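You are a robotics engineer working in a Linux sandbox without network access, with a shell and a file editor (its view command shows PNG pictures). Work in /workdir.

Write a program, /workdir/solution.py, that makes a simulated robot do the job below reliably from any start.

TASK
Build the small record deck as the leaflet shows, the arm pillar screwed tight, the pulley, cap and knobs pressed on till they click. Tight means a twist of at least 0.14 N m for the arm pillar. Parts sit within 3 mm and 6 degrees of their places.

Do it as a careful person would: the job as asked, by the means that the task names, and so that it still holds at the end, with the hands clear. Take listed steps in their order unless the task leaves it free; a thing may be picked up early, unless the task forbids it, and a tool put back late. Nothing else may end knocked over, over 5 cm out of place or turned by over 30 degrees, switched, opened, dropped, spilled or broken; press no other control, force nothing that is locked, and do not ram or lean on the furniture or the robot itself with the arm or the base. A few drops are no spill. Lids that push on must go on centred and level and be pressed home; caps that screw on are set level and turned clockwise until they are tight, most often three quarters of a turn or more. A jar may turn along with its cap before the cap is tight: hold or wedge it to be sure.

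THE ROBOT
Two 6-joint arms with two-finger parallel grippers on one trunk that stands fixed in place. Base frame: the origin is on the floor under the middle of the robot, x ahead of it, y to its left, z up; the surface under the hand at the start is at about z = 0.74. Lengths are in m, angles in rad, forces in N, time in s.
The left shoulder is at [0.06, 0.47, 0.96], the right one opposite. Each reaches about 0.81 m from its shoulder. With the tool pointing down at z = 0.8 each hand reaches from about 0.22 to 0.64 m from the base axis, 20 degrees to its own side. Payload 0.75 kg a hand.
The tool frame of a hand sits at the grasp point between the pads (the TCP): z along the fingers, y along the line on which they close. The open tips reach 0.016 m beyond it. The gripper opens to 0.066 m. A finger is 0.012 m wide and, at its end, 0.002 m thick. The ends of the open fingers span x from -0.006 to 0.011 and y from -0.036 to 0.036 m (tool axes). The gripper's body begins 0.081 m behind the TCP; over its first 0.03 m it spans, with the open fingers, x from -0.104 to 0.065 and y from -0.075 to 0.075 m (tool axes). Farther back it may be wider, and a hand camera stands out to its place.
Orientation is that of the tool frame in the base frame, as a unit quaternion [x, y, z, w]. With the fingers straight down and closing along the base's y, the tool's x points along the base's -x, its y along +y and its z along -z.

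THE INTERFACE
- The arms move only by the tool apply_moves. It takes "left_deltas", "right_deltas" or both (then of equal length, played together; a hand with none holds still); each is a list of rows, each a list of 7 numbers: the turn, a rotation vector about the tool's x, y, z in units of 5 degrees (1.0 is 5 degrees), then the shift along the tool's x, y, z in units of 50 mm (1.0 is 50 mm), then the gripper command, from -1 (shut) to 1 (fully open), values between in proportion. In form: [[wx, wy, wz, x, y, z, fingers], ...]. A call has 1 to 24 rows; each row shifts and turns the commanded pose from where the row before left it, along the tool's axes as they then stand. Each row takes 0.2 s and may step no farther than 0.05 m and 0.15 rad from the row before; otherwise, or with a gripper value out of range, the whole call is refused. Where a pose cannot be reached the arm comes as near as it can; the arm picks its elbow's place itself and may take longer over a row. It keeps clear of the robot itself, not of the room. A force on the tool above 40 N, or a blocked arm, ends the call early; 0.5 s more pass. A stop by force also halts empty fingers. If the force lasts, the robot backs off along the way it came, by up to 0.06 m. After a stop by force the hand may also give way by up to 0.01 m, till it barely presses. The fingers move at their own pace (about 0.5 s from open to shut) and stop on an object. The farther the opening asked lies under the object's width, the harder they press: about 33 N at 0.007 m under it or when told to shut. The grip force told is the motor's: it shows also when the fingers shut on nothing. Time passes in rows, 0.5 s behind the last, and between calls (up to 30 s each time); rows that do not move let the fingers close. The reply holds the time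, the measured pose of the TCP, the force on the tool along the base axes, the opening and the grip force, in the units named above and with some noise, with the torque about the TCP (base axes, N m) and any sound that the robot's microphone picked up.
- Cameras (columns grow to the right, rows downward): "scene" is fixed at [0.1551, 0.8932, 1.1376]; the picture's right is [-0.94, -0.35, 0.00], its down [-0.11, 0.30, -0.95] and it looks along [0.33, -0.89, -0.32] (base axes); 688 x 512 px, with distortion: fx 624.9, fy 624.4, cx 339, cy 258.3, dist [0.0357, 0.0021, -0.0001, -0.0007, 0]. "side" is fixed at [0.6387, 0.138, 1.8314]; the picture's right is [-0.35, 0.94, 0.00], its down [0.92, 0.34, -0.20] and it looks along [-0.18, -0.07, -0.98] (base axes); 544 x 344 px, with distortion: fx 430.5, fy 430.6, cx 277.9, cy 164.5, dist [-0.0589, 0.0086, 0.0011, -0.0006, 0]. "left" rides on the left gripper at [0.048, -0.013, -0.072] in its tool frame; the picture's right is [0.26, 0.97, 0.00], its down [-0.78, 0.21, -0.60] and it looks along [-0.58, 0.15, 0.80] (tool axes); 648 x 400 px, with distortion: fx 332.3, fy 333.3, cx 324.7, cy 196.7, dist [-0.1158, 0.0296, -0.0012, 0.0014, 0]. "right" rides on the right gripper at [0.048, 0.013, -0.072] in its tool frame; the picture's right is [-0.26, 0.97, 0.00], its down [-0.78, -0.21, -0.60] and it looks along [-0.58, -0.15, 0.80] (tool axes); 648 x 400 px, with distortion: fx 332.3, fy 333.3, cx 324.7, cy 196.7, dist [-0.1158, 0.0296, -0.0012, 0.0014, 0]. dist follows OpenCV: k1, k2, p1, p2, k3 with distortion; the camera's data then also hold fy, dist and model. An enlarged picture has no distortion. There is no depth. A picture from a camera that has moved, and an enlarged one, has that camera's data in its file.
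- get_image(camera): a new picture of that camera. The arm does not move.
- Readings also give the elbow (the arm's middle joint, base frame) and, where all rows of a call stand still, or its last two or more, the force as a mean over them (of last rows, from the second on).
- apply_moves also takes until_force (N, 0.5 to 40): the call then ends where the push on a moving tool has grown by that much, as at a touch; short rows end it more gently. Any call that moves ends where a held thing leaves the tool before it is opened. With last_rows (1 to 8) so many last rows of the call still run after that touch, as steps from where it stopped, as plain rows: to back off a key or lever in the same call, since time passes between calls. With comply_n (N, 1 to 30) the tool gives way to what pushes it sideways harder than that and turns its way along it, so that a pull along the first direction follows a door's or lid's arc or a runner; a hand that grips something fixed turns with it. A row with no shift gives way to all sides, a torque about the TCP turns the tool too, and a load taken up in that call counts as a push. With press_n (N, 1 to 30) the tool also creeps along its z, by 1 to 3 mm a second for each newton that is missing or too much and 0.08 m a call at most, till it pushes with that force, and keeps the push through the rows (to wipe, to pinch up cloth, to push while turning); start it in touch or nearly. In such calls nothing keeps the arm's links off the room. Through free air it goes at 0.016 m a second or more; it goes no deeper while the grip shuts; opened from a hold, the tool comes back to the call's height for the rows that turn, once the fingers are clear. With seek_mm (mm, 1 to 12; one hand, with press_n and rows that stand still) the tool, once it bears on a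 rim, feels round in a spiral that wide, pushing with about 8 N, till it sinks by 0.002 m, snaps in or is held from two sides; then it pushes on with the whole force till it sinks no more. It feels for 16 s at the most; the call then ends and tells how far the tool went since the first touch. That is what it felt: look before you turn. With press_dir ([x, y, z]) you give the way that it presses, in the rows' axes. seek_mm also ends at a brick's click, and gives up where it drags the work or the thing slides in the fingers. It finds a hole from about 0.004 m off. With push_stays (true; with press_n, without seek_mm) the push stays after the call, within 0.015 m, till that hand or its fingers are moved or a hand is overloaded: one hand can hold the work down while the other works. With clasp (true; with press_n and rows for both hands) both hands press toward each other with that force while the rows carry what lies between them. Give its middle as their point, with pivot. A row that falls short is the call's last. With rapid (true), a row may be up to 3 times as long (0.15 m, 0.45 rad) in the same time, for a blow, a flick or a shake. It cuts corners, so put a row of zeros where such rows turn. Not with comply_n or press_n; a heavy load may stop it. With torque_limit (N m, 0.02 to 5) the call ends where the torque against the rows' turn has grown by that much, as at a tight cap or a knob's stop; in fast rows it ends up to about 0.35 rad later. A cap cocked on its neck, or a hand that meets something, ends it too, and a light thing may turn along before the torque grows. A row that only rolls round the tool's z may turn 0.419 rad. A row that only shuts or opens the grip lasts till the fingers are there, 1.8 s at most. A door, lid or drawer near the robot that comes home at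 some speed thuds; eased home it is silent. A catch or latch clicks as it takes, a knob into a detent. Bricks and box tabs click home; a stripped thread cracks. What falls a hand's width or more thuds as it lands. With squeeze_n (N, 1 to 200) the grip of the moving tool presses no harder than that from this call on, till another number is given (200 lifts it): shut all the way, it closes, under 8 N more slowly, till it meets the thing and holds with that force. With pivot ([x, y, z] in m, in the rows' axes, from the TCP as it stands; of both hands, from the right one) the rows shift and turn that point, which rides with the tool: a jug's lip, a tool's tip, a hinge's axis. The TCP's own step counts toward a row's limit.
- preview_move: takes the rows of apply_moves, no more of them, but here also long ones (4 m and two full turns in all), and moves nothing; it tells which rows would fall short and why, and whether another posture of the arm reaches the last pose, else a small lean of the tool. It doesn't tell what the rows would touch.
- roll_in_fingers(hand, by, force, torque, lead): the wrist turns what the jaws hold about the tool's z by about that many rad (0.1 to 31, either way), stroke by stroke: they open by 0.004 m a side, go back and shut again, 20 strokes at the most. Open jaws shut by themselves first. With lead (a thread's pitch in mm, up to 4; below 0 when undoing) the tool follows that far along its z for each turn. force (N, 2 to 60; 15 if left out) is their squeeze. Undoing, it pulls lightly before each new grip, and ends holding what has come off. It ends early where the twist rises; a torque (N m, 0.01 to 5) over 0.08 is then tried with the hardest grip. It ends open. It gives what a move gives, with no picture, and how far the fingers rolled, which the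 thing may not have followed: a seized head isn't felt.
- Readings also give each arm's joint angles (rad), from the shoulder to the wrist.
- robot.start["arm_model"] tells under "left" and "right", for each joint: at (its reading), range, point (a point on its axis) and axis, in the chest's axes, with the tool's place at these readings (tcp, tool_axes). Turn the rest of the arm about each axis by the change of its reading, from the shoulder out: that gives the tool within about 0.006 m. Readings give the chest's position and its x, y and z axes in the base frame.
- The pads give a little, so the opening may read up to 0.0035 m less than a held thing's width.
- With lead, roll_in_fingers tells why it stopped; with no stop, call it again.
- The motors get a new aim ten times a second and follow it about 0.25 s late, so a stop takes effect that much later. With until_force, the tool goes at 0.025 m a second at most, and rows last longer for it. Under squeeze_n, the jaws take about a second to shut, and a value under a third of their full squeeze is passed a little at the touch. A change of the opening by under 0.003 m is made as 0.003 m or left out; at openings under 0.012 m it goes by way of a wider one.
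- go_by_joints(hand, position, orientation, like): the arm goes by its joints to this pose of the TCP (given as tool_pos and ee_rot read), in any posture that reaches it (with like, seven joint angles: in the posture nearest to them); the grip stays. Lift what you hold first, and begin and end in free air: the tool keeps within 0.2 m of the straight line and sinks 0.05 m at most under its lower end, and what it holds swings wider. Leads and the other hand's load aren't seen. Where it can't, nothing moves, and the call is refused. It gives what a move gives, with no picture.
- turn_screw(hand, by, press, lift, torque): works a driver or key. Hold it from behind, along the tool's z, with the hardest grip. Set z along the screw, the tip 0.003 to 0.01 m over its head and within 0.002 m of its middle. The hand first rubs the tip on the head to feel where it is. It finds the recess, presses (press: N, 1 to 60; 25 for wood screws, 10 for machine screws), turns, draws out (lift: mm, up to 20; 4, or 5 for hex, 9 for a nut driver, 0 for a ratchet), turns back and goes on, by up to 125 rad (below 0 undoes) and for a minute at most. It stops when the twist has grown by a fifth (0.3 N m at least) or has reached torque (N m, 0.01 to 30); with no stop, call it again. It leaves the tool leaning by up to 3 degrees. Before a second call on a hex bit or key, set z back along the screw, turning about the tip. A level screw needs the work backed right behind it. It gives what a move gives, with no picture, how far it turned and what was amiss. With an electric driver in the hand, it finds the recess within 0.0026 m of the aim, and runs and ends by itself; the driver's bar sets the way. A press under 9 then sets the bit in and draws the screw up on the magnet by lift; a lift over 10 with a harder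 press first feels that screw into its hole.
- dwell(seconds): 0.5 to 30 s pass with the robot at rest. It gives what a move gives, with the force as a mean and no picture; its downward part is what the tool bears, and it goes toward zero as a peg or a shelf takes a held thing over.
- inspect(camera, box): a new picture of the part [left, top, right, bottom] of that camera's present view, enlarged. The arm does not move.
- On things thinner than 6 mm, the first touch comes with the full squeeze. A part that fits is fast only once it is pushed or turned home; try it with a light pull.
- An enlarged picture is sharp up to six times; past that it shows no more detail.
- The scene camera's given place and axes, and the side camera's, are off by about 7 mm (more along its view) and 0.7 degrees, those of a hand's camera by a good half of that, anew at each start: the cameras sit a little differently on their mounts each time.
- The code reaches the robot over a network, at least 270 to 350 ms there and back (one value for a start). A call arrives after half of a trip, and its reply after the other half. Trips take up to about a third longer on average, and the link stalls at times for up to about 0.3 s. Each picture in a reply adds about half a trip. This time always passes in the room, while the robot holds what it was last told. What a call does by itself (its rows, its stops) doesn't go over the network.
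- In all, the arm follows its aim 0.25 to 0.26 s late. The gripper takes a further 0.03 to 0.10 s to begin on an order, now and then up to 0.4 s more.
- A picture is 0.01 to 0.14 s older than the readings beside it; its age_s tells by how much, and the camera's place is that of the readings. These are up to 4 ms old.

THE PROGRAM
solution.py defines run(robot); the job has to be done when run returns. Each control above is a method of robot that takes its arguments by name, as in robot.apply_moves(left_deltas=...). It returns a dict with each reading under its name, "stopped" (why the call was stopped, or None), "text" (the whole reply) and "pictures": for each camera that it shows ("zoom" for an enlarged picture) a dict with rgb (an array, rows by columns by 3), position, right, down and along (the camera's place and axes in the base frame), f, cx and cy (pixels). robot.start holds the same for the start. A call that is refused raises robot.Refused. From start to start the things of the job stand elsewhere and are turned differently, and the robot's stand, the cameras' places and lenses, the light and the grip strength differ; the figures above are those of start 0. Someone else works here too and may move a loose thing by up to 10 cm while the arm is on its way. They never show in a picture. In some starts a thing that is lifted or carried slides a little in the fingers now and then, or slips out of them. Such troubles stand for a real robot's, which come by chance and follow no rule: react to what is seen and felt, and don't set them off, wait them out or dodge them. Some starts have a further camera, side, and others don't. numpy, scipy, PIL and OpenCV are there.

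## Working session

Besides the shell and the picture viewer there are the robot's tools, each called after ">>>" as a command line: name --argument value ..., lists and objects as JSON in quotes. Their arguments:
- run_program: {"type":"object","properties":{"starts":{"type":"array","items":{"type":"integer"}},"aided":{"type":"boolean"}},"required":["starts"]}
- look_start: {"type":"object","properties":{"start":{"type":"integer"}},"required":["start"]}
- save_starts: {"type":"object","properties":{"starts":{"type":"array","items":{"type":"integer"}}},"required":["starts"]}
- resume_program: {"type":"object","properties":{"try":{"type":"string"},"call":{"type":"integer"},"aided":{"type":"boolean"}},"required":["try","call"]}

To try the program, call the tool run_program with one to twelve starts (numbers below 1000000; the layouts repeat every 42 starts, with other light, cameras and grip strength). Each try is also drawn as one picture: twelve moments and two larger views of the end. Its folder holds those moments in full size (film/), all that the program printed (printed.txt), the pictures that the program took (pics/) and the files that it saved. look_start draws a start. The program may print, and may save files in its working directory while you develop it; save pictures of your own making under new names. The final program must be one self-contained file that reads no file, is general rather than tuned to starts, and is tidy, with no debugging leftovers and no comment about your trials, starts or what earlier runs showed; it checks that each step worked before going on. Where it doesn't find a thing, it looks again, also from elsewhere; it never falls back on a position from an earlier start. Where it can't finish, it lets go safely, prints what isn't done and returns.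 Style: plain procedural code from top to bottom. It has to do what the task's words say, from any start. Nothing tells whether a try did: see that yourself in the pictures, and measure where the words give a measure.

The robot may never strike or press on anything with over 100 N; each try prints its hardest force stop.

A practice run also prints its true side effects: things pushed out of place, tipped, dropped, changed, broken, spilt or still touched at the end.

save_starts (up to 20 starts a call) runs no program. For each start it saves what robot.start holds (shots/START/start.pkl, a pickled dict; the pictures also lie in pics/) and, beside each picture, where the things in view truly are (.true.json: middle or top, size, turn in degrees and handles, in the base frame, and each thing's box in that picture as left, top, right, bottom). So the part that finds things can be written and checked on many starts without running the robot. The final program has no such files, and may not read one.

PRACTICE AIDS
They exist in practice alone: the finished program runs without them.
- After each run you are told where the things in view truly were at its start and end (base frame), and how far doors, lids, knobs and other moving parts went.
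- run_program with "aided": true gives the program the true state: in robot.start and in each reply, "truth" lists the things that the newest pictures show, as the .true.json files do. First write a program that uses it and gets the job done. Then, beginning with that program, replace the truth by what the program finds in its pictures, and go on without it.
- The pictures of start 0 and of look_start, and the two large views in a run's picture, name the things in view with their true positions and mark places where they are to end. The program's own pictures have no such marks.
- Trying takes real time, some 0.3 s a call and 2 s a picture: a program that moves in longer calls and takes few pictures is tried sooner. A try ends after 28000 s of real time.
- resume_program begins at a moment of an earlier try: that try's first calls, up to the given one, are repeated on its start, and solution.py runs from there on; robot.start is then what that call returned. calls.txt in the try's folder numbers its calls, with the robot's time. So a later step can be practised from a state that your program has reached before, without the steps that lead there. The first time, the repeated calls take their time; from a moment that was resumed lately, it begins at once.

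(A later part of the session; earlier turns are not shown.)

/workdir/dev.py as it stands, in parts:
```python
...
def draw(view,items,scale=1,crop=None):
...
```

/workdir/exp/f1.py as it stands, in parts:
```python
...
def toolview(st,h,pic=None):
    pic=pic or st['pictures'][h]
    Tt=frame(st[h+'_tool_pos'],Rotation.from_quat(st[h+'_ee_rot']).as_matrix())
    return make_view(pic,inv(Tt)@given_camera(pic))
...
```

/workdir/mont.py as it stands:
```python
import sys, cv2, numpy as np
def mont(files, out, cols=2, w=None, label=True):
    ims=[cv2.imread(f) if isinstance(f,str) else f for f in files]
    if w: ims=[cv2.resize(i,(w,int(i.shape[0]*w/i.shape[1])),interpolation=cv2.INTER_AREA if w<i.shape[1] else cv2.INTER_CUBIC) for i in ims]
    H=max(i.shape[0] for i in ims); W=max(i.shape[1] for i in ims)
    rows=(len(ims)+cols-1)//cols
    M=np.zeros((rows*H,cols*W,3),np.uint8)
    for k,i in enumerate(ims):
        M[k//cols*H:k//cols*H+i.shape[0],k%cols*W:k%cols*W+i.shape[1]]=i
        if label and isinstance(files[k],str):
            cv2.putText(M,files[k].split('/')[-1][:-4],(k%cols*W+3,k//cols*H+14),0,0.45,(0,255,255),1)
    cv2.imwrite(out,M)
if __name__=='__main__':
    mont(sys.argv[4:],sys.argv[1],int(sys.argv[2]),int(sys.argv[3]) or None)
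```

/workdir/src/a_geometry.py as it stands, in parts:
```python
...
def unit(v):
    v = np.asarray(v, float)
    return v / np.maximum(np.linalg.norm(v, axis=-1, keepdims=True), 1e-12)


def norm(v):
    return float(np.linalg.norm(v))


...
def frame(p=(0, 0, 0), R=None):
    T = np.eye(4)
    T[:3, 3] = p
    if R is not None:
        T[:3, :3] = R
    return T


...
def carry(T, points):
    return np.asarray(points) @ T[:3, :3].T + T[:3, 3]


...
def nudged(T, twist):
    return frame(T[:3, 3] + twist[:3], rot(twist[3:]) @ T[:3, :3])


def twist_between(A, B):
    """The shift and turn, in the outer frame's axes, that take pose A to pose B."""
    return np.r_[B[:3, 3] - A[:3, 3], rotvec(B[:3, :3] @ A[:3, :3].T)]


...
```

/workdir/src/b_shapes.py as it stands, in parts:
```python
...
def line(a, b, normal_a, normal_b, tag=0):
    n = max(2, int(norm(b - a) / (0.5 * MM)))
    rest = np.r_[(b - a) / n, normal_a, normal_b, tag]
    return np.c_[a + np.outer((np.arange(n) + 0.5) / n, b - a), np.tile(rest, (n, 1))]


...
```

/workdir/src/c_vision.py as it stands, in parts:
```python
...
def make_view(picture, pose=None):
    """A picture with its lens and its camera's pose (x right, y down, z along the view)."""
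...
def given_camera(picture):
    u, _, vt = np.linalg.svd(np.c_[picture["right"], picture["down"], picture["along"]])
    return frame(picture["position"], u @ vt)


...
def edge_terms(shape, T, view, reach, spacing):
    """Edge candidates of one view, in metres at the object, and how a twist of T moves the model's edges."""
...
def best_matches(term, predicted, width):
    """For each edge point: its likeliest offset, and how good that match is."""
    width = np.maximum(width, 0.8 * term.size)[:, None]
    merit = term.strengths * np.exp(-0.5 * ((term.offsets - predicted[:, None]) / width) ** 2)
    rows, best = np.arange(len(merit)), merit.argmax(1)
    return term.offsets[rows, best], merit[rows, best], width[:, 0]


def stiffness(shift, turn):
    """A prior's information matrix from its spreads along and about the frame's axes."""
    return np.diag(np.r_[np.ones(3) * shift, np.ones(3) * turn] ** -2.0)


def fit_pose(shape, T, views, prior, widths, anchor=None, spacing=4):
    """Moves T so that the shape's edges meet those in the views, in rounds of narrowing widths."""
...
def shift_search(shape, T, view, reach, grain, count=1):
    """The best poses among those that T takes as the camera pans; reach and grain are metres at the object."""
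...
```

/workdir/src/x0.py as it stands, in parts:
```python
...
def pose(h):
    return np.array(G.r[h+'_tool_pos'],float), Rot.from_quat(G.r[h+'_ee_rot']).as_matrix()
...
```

View /workdir/tmp/a.png

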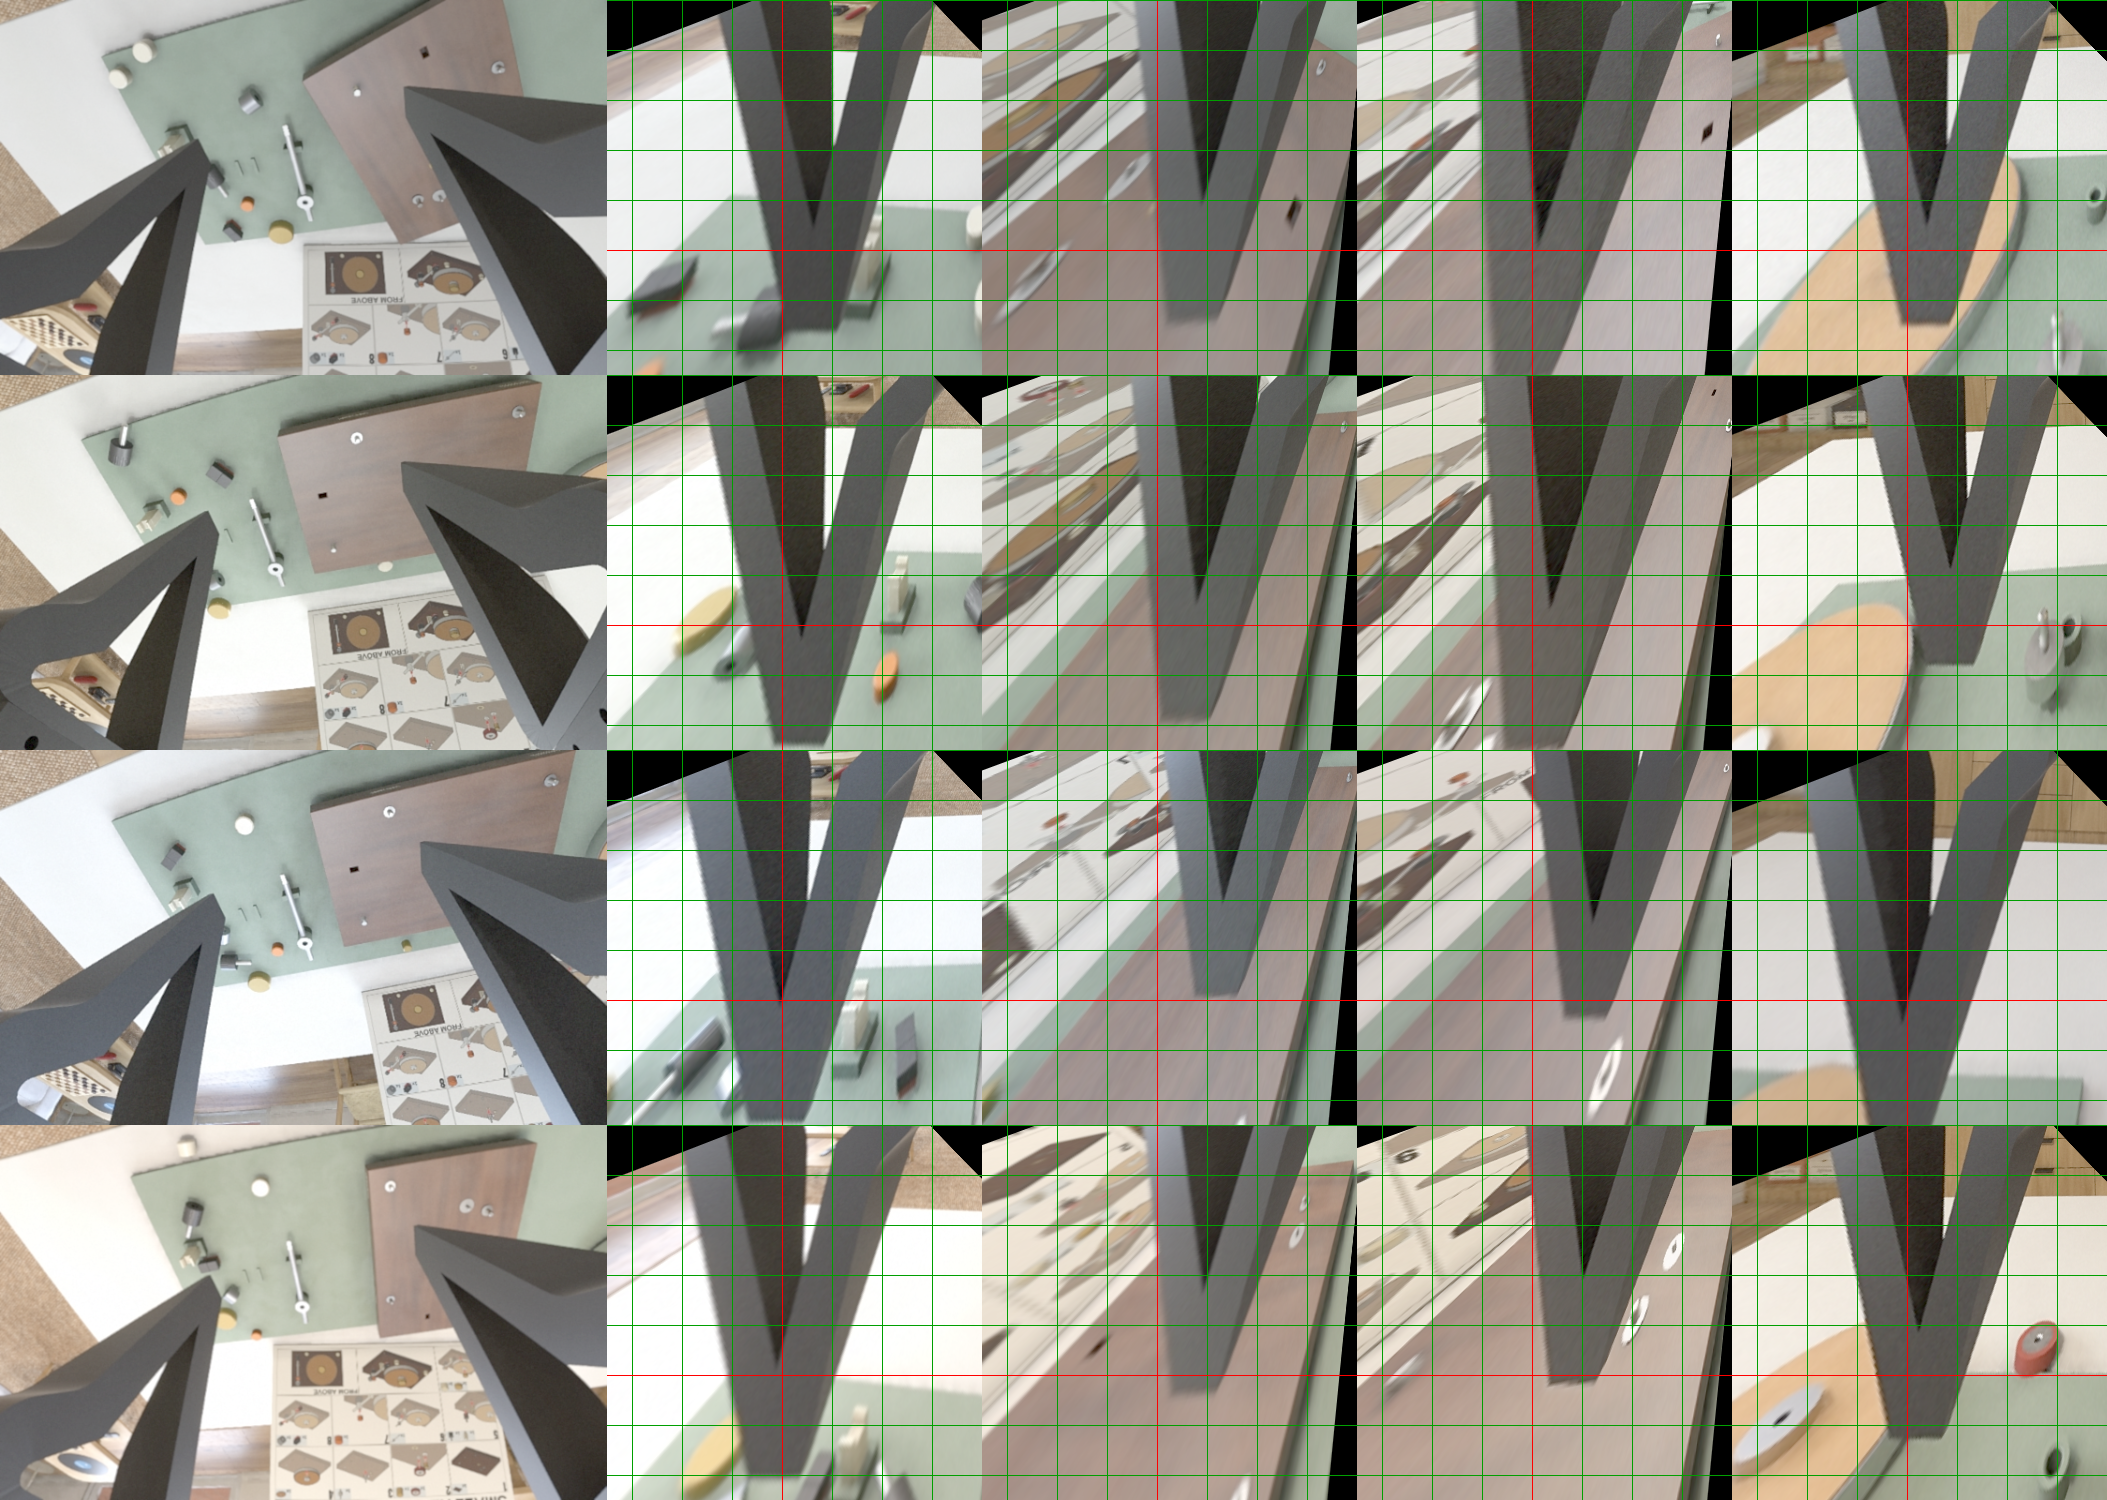

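```bash
cd /workdir; cat > bundle.py <<'EOF'
import dev
from dev import *
from scipy.spatial import cKDTree
def all_edges(shape,T,view):
    eye=carry(inv(T),view.pose[:3,3]); edges=[shape.edges]
    for start, axis, length, radius, tag in shape.barrels:
        across = eye - start - axis * ((eye - start) @ axis)
        if norm(across) > 1.3 * radius:
            cosine, toward = radius / norm(across), unit(across)
            for side in (-1, 1):
                out = cosine * toward + side * np.sqrt(1 - cosine ** 2) * np.cross(axis, toward)
                edges.append(line(start + radius * out, start + radius * out + length * axis, out, out, tag))
    return np.vstack(edges)
def bundle(make,params,sig,obs,widths,spacing=4,verbose=True):
    """make(params,view)->shape ; obs: list of namespaces(views,pose,anchor,prior)"""
    names=list(params); p0=np.array([params[n] for n in names],float); p=p0.copy(); K=len(p)
    S=np.array([sig.get(n,sig['*']) for n in names])
    for w in widths:
        H=np.diag(S**-2.); g=H@(p0-p); back=[]; sc=[]; cache={}
        def shp(k,v):
            key=(k,getattr(v,'gap',0))
            if key not in cache:
                q=p.copy()
                if k>=0: q[k]+=1e-5
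                cache[key]=make(SimpleNamespace(**dict(zip(names,q))),v)
            return cache[key]
        for o in obs:
            A=o.prior.copy(); b=o.prior@twist_between(o.pose,o.anchor); B=np.zeros((6,K)); ms=[]
            for v in o.views:
                t=edge_terms(shp(-1,v),o.pose,v,2.5*w,spacing)
                if not t: continue
                off,m,used=best_matches(t,np.zeros(len(t.size)),w); ms.append(m)
                E=all_edges(shp(-1,v),o.pose,v); idx=cKDTree(E[:,:12]).query(t.edges[:,:12])[1]
                Jp=np.zeros((len(m),K))
                for k in range(K):
                    E2=all_edges(shp(k,v),o.pose,v)
                    if len(E2)==len(E): Jp[:,k]=(((E2[idx,:3]-E[idx,:3])@o.pose[:3,:3].T)*t.jacobian[:,:3]).sum(1)/1e-5
                W=m/(4*used**2); J=t.jacobian
                A+=(J*W[:,None]).T@J; b+=(J*W[:,None]).T@off; B+=(J*W[:,None]).T@Jp
                H+=(Jp*W[:,None]).T@Jp; g+=(Jp*W[:,None]).T@off
            Ai=np.linalg.inv(A); H-=B.T@Ai@B; g-=B.T@Ai@b; back.append((Ai,b,B)); o.score=np.concatenate(ms).mean() if ms else 0; sc.append(o.score)
        dp=np.linalg.solve(H,g); p=p+dp
        for o,(Ai,b,B) in zip(obs,back): o.pose=nudged(o.pose,Ai@(b-B@dp))
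    sd=np.sqrt(np.diag(np.linalg.inv(H)))
    if verbose: print('score %.2f'%np.mean(sc),' '.join('%s=%.2f(%.2f)'%(n,a,s) for n,a,s in zip(names,p,sd)))
    return dict(zip(names,p))
def toolview(st,h,pic=None):
    pic=pic or st['pictures'][h]
    Tt=frame(st[h+'_tool_pos'],Rotation.from_quat(st[h+'_ee_rot']).as_matrix())
    return make_view(pic,inv(Tt)@given_camera(pic))
EOF
cat > exp/f2.py <<'EOF'
from bundle import *
def make(p,v):
    out=[]
    for s in (-1,1):
        def P(x,y,z): return np.array([x,s*(v.gap/2+y),z])*MM
        z1=-28; n=-s*EY; yv=p.y0+(p.yi-p.y0)*(p.zt-p.zv)/(p.zt-z1)
        a,b=P(p.xa,p.y0,p.zt),P(p.xb,p.y0,p.zt); V=P(p.xv,yv,p.zv)
        out+=[line(a,b,n,n),line(a,P(p.xc,p.yi,z1),n,n),line(V,P(p.xe,p.yi,z1),n,n),line(V,P(p.xf,p.yi,z1),n,n),
              line(P(p.xb,p.t,p.zt),P(p.xd,p.yo,z1),EX,EX), line(b,P(p.xd,p.yi,z1),EX,EX)]
    return SimpleNamespace(edges=np.vstack([np.c_[e[:,:12],np.full(len(e),i)] for i,e in enumerate(out)]),barrels=[],solids=[])
par=dict(xa=-3,xb=6,zt=16,y0=0,yi=4,xc=-13,xd=18,xv=2,zv=-3,xe=-5,xf=10,t=2,yo=15)
obs=[]
def add(views):
    c=views[0].pose[:3,3]
    J=np.eye(6); J[:3,3:]=-np.array([[0,-c[2],c[1]],[c[2],0,-c[0]],[-c[1],c[0],0]])
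    obs.append(SimpleNamespace(views=views,pose=np.eye(4),anchor=np.eye(4),prior=J.T@stiffness(0.0025,0.3*DEG)@J))
for s in range(20):
    st=pickle.load(open(f'shots/{s}/start.pkl','rb'))
    for h in ('right','left'):
        v=toolview(st,h); v.gap=66.; add([v])
for run in ('005_start5','005_start9'):
    L=pickle.load(open(f'runs/{run}/log.pkl','rb')); vs=[]
    for e in L:
        if e['tag']=='fingers':
            v=toolview(e['state'],'right',e['reply']['pictures']['right']); v.gap=e['state']['right_finger_gap']*1000
            if v.gap>5: vs.append(v)
    print([v.gap for v in vs]); add(vs)
for rnd in range(3):
    for o in obs:
        sh=make(SimpleNamespace(**par),o.views[0]); v=o.views[0]
        best=None
        for s,T in shift_search(sh,np.eye(4),v,0.008,0.0007,3):
            T=frame(T[:3,3])
            r=fit_pose(sh,T,[v],o.prior,[0.003,0.002,0.001,0.0007,0.0005],np.eye(4))
            if best is None or r.score>best.score: best=r
        o.pose=best.pose
    par=bundle(make,par,{'*':3},obs,[0.002,0.0015,0.001,0.001,0.0006,0.0004,0.0003,0.0003])
tw=np.array([twist_between(o.views[0].pose,inv(o.pose)@o.views[0].pose) for o in obs])*np.r_[[1000]*3,[57.3]*3]
print(tw.mean(0),tw.std(0),np.round([o.score for o in obs],2))
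mont([draw(v,[(make(SimpleNamespace(**par),v),o.pose)]) for o,v in [(obs[0],obs[0].views[0]),(obs[7],obs[7].views[0]),(obs[-1],obs[-1].views[0]),(obs[-1],obs[-1].views[-1])]],'tmp/a.png',2)
EOF
time ./py exp/f2.py
```

```text
[66.0, 65.60000000000001, 22.700000000000003]
[65.9, 65.9, 23.7]
score 0.72 xa=-1.46(0.40) xb=9.17(0.39) zt=15.31(0.47) y0=0.44(0.10) yi=3.86(0.11) xc=-15.32(0.43) xd=21.75(0.39) xv=2.72(0.38) zv=-3.49(0.44) xe=-5.27(0.42) xf=7.96(0.38) t=-0.15(0.18) yo=6.67(0.21)
score 0.75 xa=-1.55(0.40) xb=9.05(0.39) zt=15.86(0.47) y0=0.39(0.10) yi=3.87(0.11) xc=-15.60(0.43) xd=21.92(0.39) xv=2.63(0.38) zv=-2.89(0.44) xe=-5.55(0.42) xf=7.99(0.38) t=-0.06(0.18) yo=5.92(0.20)
score 0.75 xa=-1.57(0.40) xb=9.03(0.39) zt=15.90(0.47) y0=0.40(0.10) yi=3.87(0.11) xc=-15.62(0.43) xd=21.92(0.39) xv=2.62(0.38) zv=-2.86(0.44) xe=-5.57(0.42) xf=7.98(0.38) t=-0.04(0.18) yo=5.89(0.20)
[ 0.002  0.306 -0.004 -0.028  0.007  0.031] [2.609 2.17  3.173 0.247 0.123 0.387] [0.75 0.77 0.68 0.76 0.78 0.8  0.8  0.75 0.78 0.77 0.81 0.81 0.77 0.75 0.72 0.81 0.55 0.77 0.79 0.77 0.75 0.76 0.79 0.8  0.78 0.82 0.73 0.74 0.78 0.72 0.77 0.59 0.74 0.75 0.74 0.8  0.75 0.79 0.74
 0.74 0.57 0.64]
real	0m7.919s
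user	0m7.598s
sys	0m0.335s
```

View /workdir/tmp/a.png

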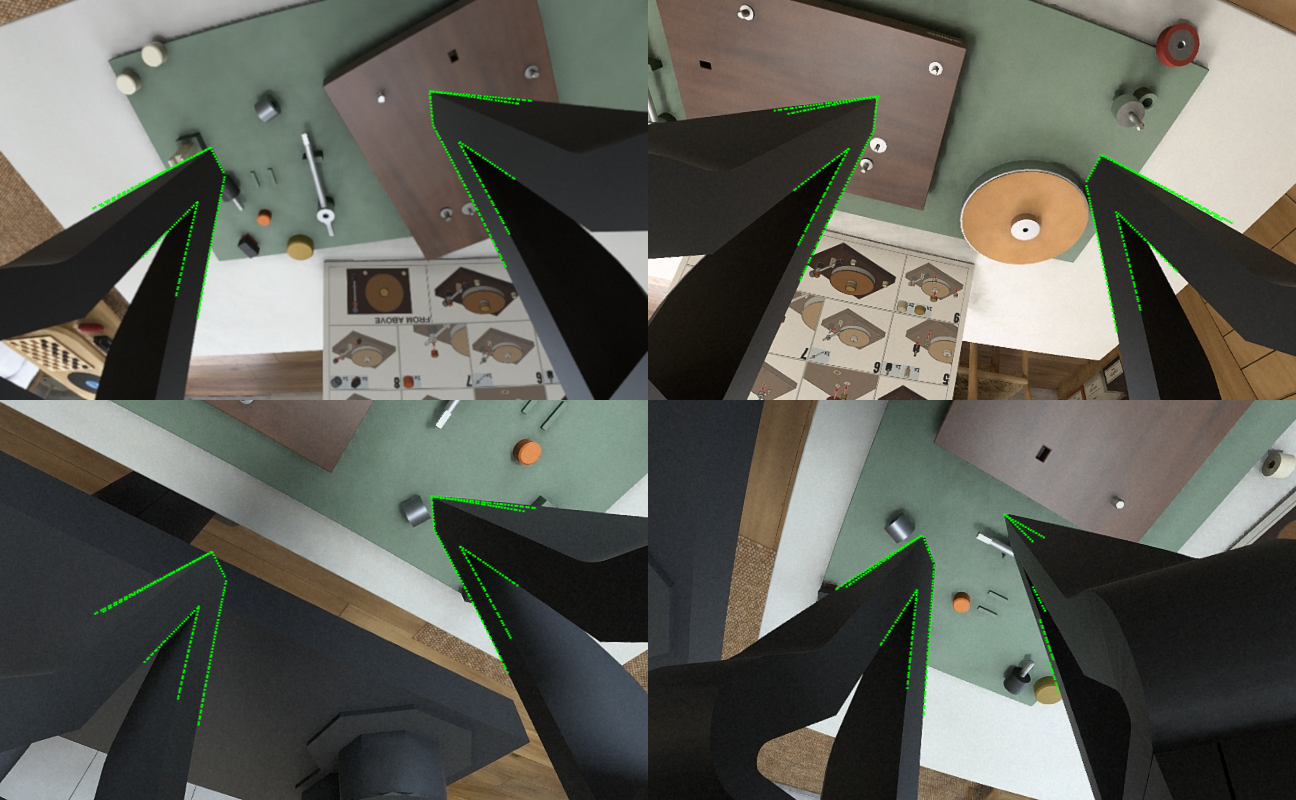

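```bash
cd /workdir && ls -la . src exp runs && cat src/a_geometry.py src/b_shapes.py
```

```text
.:
total 64
drwxr-xr-x  9 agent agent 4096 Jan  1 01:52 .
drwxr-xr-x 22 root  root  4096 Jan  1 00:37 ..
-rw-r--r--  1 agent agent 2790 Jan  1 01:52 bundle.py
-rw-r--r--  1 agent agent 1751 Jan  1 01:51 dev.py
drwxr-xr-x  2 agent agent 4096 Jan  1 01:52 exp
-rw-r--r--  1 agent agent  810 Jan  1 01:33 mont.py
drwxr-xr-x  2 agent agent 4096 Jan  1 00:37 pics
-rwxr-xr-x  1 agent agent  115 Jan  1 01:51 py
drwxr-xr-x  8 agent agent 4096 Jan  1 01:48 runs
drwxr-xr-x 22 agent agent 4096 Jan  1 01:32 shots
-rw-r--r--  1 agent agent 4308 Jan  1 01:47 solution.py
drwxr-xr-x  2 agent agent 4096 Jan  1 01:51 src
drwxr-xr-x  3 agent agent 4096 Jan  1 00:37 start0
drwxr-xr-x  2 agent agent 4096 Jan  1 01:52 tmp

exp:
total 28
drwxr-xr-x 2 agent agent 4096 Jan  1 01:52 .
drwxr-xr-x 9 agent agent 4096 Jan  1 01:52 ..
-rw-r--r-- 1 agent agent 1257 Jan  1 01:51 f1.py
-rw-r--r-- 1 agent agent 2260 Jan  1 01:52 f2.py
-rw-r--r-- 1 agent agent 1520 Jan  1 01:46 fric.py
-rw-r--r-- 1 agent agent 1900 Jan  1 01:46 fric2.py
-rw-r--r-- 1 agent agent  731 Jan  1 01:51 v1.py

runs:
total 32
drwxr-xr-x 8 agent agent 4096 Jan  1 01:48 .
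drwxr-xr-x 9 agent agent 4096 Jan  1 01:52 ..
drwxr-xr-x 4 agent agent 4096 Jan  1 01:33 002_start0
drwxr-xr-x 4 agent agent 4096 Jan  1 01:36 003_start4
drwxr-xr-x 4 agent agent 4096 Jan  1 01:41 004_start4
drwxr-xr-x 4 agent agent 4096 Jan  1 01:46 005_start5
drwxr-xr-x 4 agent agent 4096 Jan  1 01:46 005_start9
drwxr-xr-x 4 agent agent 4096 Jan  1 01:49 006_start8

src:
total 40
drwxr-xr-x 2 agent agent  4096 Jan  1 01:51 .
drwxr-xr-x 9 agent agent  4096 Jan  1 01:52 ..
-rw-r--r-- 1 agent agent  1829 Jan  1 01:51 a_geometry.py
-rw-r--r-- 1 agent agent  6734 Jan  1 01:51 b_shapes.py
-rw-r--r-- 1 agent agent 11264 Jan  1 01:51 c_vision.py
-rw-r--r-- 1 agent agent  1936 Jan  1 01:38 kin0.py
-rw-r--r-- 1 agent agent  1830 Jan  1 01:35 x0.py
"""Builds the small record deck with two arms.

Every part is found and measured by fitting its edges to the hand cameras' pictures.
Poses are 4 x 4 matrices; lengths are in metres unless a name says mm.
"""
from types import SimpleNamespace

import cv2
import numpy as np
from scipy.spatial.transform import Rotation

# ---------------------------------------------------------------- geometry

MM = 0.001
DEG = np.pi / 180
EX, EY, EZ = np.eye(3)


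def unit(v):
    v = np.asarray(v, float)
    return v / np.maximum(np.linalg.norm(v, axis=-1, keepdims=True), 1e-12)


def norm(v):
    return float(np.linalg.norm(v))


def wrap(angle):
    return (angle + np.pi) % (2 * np.pi) - np.pi


def rot(vector):
    return cv2.Rodrigues(np.array(vector, float))[0]


def rotvec(R):
    return Rotation.from_matrix(R).as_rotvec()


def angle_between(a, b):
    return float(np.arccos(np.clip(unit(a) @ unit(b), -1, 1)))


def swing(a, b):
    """The smallest rotation that takes direction a to direction b."""
    axis = np.cross(a, b)
    if norm(axis) < 1e-9:
        axis = np.cross(a, (0.6, 0.48, 0.64))
    return rot(unit(axis) * angle_between(a, b))


def frame(p=(0, 0, 0), R=None):
    T = np.eye(4)
    T[:3, 3] = p
    if R is not None:
        T[:3, :3] = R
    return T


def inv(T):
    return frame(-T[:3, :3].T @ T[:3, 3], T[:3, :3].T)


def carry(T, points):
    return np.asarray(points) @ T[:3, :3].T + T[:3, 3]


def shifted(T, shift):
    return frame(T[:3, 3] + shift, T[:3, :3])


def nudged(T, twist):
    return frame(T[:3, 3] + twist[:3], rot(twist[3:]) @ T[:3, :3])


def twist_between(A, B):
    """The shift and turn, in the outer frame's axes, that take pose A to pose B."""
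    return np.r_[B[:3, 3] - A[:3, 3], rotvec(B[:3, :3] @ A[:3, :3].T)]


def heading(v):
    return float(np.arctan2(v[1], v[0]))


# ---------------------------------------------------------------- shapes
# A shape holds convex solids (for hiding and for clearance) and points on its edges. An edge point is a row of:
# place, step to the next point, the normals of the two faces that meet there, and the edge's number.
# The measures of the pieces are in millimetres.

def line(a, b, normal_a, normal_b, tag=0):
    n = max(2, int(norm(b - a) / (0.5 * MM)))
    rest = np.r_[(b - a) / n, normal_a, normal_b, tag]
    return np.c_[a + np.outer((np.arange(n) + 0.5) / n, b - a), np.tile(rest, (n, 1))]


def circle(centre, axis, radius, face_a, face_b):
    """A round edge; each face's normal is given as (outward, along the axis)."""
    n = max(16, int(2 * np.pi * radius / (0.5 * MM)))
    a = np.arange(n) * 2 * np.pi / n
    out = np.c_[np.cos(a), np.sin(a), 0 * a] @ swing(EZ, axis).T
    normals = [unit(f[0] * out + f[1] * axis) for f in (face_a, face_b)]
    return np.c_[centre + radius * out, np.cross(axis, out) * 2 * np.pi * radius / n, *normals, 0 * a]


def piece(edges=(), solids=(), barrels=()):
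    return SimpleNamespace(edges=list(edges), solids=list(solids), barrels=list(barrels))


def convex(normals, offsets, corners, colour, radius=0, axis=None):
    centre = (corners.min(0) + corners.max(0)) / 2
    return SimpleNamespace(normals=np.array(normals), offsets=np.array(offsets), corners=corners, centre=centre,
                           bound=np.linalg.norm(corners - centre, axis=1).max(), radius=radius, axis=axis,
                           colour=colour)


def cylinder(radius, low, high, colour, bevel=(0, 0), at=(0, 0, 0), axis=EZ):
    r, low, high, at = radius * MM, low * MM, high * MM, np.array(at) * MM
    edges = []
    for end, cut, way in ((low, bevel[0] * MM, -1), (high, bevel[1] * MM, 1)):
        if cut:
            edges.append(circle(at + axis * (end - way * cut), axis, r, (1, 0), (1, way)))
        edges.append(circle(at + axis * end, axis, r - cut, (1, way if cut else 0), (0, way)))
    a = np.arange(16) * np.pi / 8
    rim = r * np.c_[np.cos(a), np.sin(a), 0 * a] @ swing(EZ, axis).T
    solid = convex([axis, -axis], [at @ axis + high, -at @ axis - low],
                   np.r_[at + rim + axis * low, at + rim + axis * high], colour, r, axis)
    barrel = (at + axis * (low + bevel[0] * MM), axis, high - low - sum(bevel) * MM, r)
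    return piece(edges, [solid], [barrel] if barrel[2] > 1.5 * MM else [])


def block(low, high, colour):
    low, high = np.array(low) * MM, np.array(high) * MM
    edges = []
    for i in range(3):
        j, k = (i + 1) % 3, (i + 2) % 3
        for side_j, side_k in ((-1, -1), (-1, 1), (1, -1), (1, 1)):
            a = low.copy()
            a[j], a[k] = (high if side_j > 0 else low)[j], (high if side_k > 0 else low)[k]
            edges.append(line(a, a + np.eye(3)[i] * (high - low)[i], side_j * np.eye(3)[j], side_k * np.eye(3)[k]))
    corners = np.array([[x, y, z] for x in (low[0], high[0]) for y in (low[1], high[1]) for z in (low[2], high[2])])
    return piece(edges, [convex(np.r_[np.eye(3), -np.eye(3)], np.r_[high, -low], corners, colour)])


def ring(radius, height, way=1, at=(0, 0, 0), axis=EZ):
    """A round mark or the rim of a hole on a face that looks along the axis (way 1) or against it (-1)."""
    return piece([circle((np.array(at) + axis * height) * MM, axis, radius * MM, (0, way), (0, way))])


def outline(corners, normal):
    """A straight-sided mark or the rim of a hole on a face."""
    corners = np.array(corners) * MM
    return piece([line(a, b, normal, normal) for a, b in zip(corners, np.roll(corners, -1, 0))])


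def shape_of(*pieces):
    edges = [e for p in pieces for e in p.edges]
    edges = [np.c_[e[:, :12], np.full(len(e), i)] for i, e in enumerate(edges)]
    barrels = [b + (len(edges) + i,) for i, b in enumerate(b for p in pieces for b in p.barrels)]
    solids = [s for p in pieces for s in p.solids]
    return SimpleNamespace(edges=np.vstack(edges) if edges else np.zeros((0, 13)), barrels=barrels, solids=solids,
                           corners=np.vstack([s.corners for s in solids]))


# The plinth's frame: the middle of its top, x to the right and y to the back as seen from the knobs' side.
BEARING, IDLER_POST, MOTOR_SHAFT = (-25, 10, 0), (-63, 50, 0), (-73, 22, 0)
STUD, SOCKET, KNOB_SHAFTS = (108, 55, 0), (108, -20, 0), ((-118, -75, 0), (55, -80, 0))
PLINTH_TOP = 36 * MM

SHAPES = {
    "plinth": shape_of(
        block((-140, -100, -30), (140, 100, 0), "wood"),
        ring(11, 0, at=BEARING), ring(5, 0, at=BEARING),
        cylinder(7, 0, 3, "metal", at=IDLER_POST), cylinder(3, 3, 16, "metal", (0, 1), IDLER_POST),
        ring(9, 0.5, at=MOTOR_SHAFT), cylinder(2, 0.5, 10, "metal", (0, 0.8), MOTOR_SHAFT),
        cylinder(4, 0, 14, "metal", (0, 1.5), STUD),
        outline(np.array(SOCKET) + [(-5, -4, 0), (5, -4, 0), (5, 4, 0), (-5, 4, 0)], EZ),
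        *[cylinder(6, 0, 2, "metal", at=at) for at in KNOB_SHAFTS],
        *[cylinder(3, 2, 12, "metal", (0, 1), at) for at in KNOB_SHAFTS]),
    "idler": shape_of(cylinder(20, 0, 12, "red"), ring(14, 12), ring(4, 12), ring(14, 0, -1), ring(4, 0, -1)),
    "pulley": shape_of(cylinder(7, 0, 15, "brass", (0, 1)), ring(3, 0, -1)),
    "spindle": shape_of(cylinder(4, 0, 22, "metal", (1, 0)), cylinder(14, 22, 38, "metal"),
                        cylinder(3.5, 38, 70, "metal", (0, 1))),
    "platter": shape_of(cylinder(85, 0, 18, "metal"), cylinder(82, 18, 20, "cork"), cylinder(18, 20, 34, "metal"),
                        ring(4, 34)),
    "rest": shape_of(block((-4, -3, 0), (4, 3, 10), "cream"), block((-8, -6, 10), (8, 6, 40), "cream"),
                     block((-9, -6, 40), (-5, 6, 50), "cream"), block((5, -6, 40), (9, 6, 50), "cream")),
    "pillar": shape_of(cylinder(13, 0, 24, "black"), cylinder(4, 24, 49, "metal", (0, 1.2)), ring(5, 0, -1)),
    "arm": shape_of(cylinder(11, 0, 16, "metal"), ring(4.3, 16),
                    cylinder(4, -105, -10, "metal", at=(0, 0, 8), axis=EY), block((-2.5, -118, 5.5), (2.5, -105, 10.5), "metal"),
                    cylinder(5.5, 10, 16, "metal", at=(0, 0, 8), axis=EY),
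                    cylinder(4, 16, 36, "metal", (0, 1), (0, 0, 8), EY)),
    "cap": shape_of(cylinder(9.5, 0, 14, "orange", (0, 1.5)), ring(5, 0, -1)),
    "headshell": shape_of(block((-8, -15, 7), (8, 15, 21), "black"), block((-6, -13, 0), (6, 9, 7), "red"),
                          outline([(-3, 15, 11), (3, 15, 11), (3, 15, 17), (-3, 15, 17)], EY)),
    "counterweight": shape_of(cylinder(12, -9, 9, "metal"), ring(5.3, 9), ring(5.3, -9, -1)),
    "weight": shape_of(cylinder(20, 0, 16, "brass", (0, 2)), ring(5, 0, -1)),
    "knob": shape_of(cylinder(11, 0, 16, "cream", (0, 1.5)), ring(4, 0, -1)),
}
```

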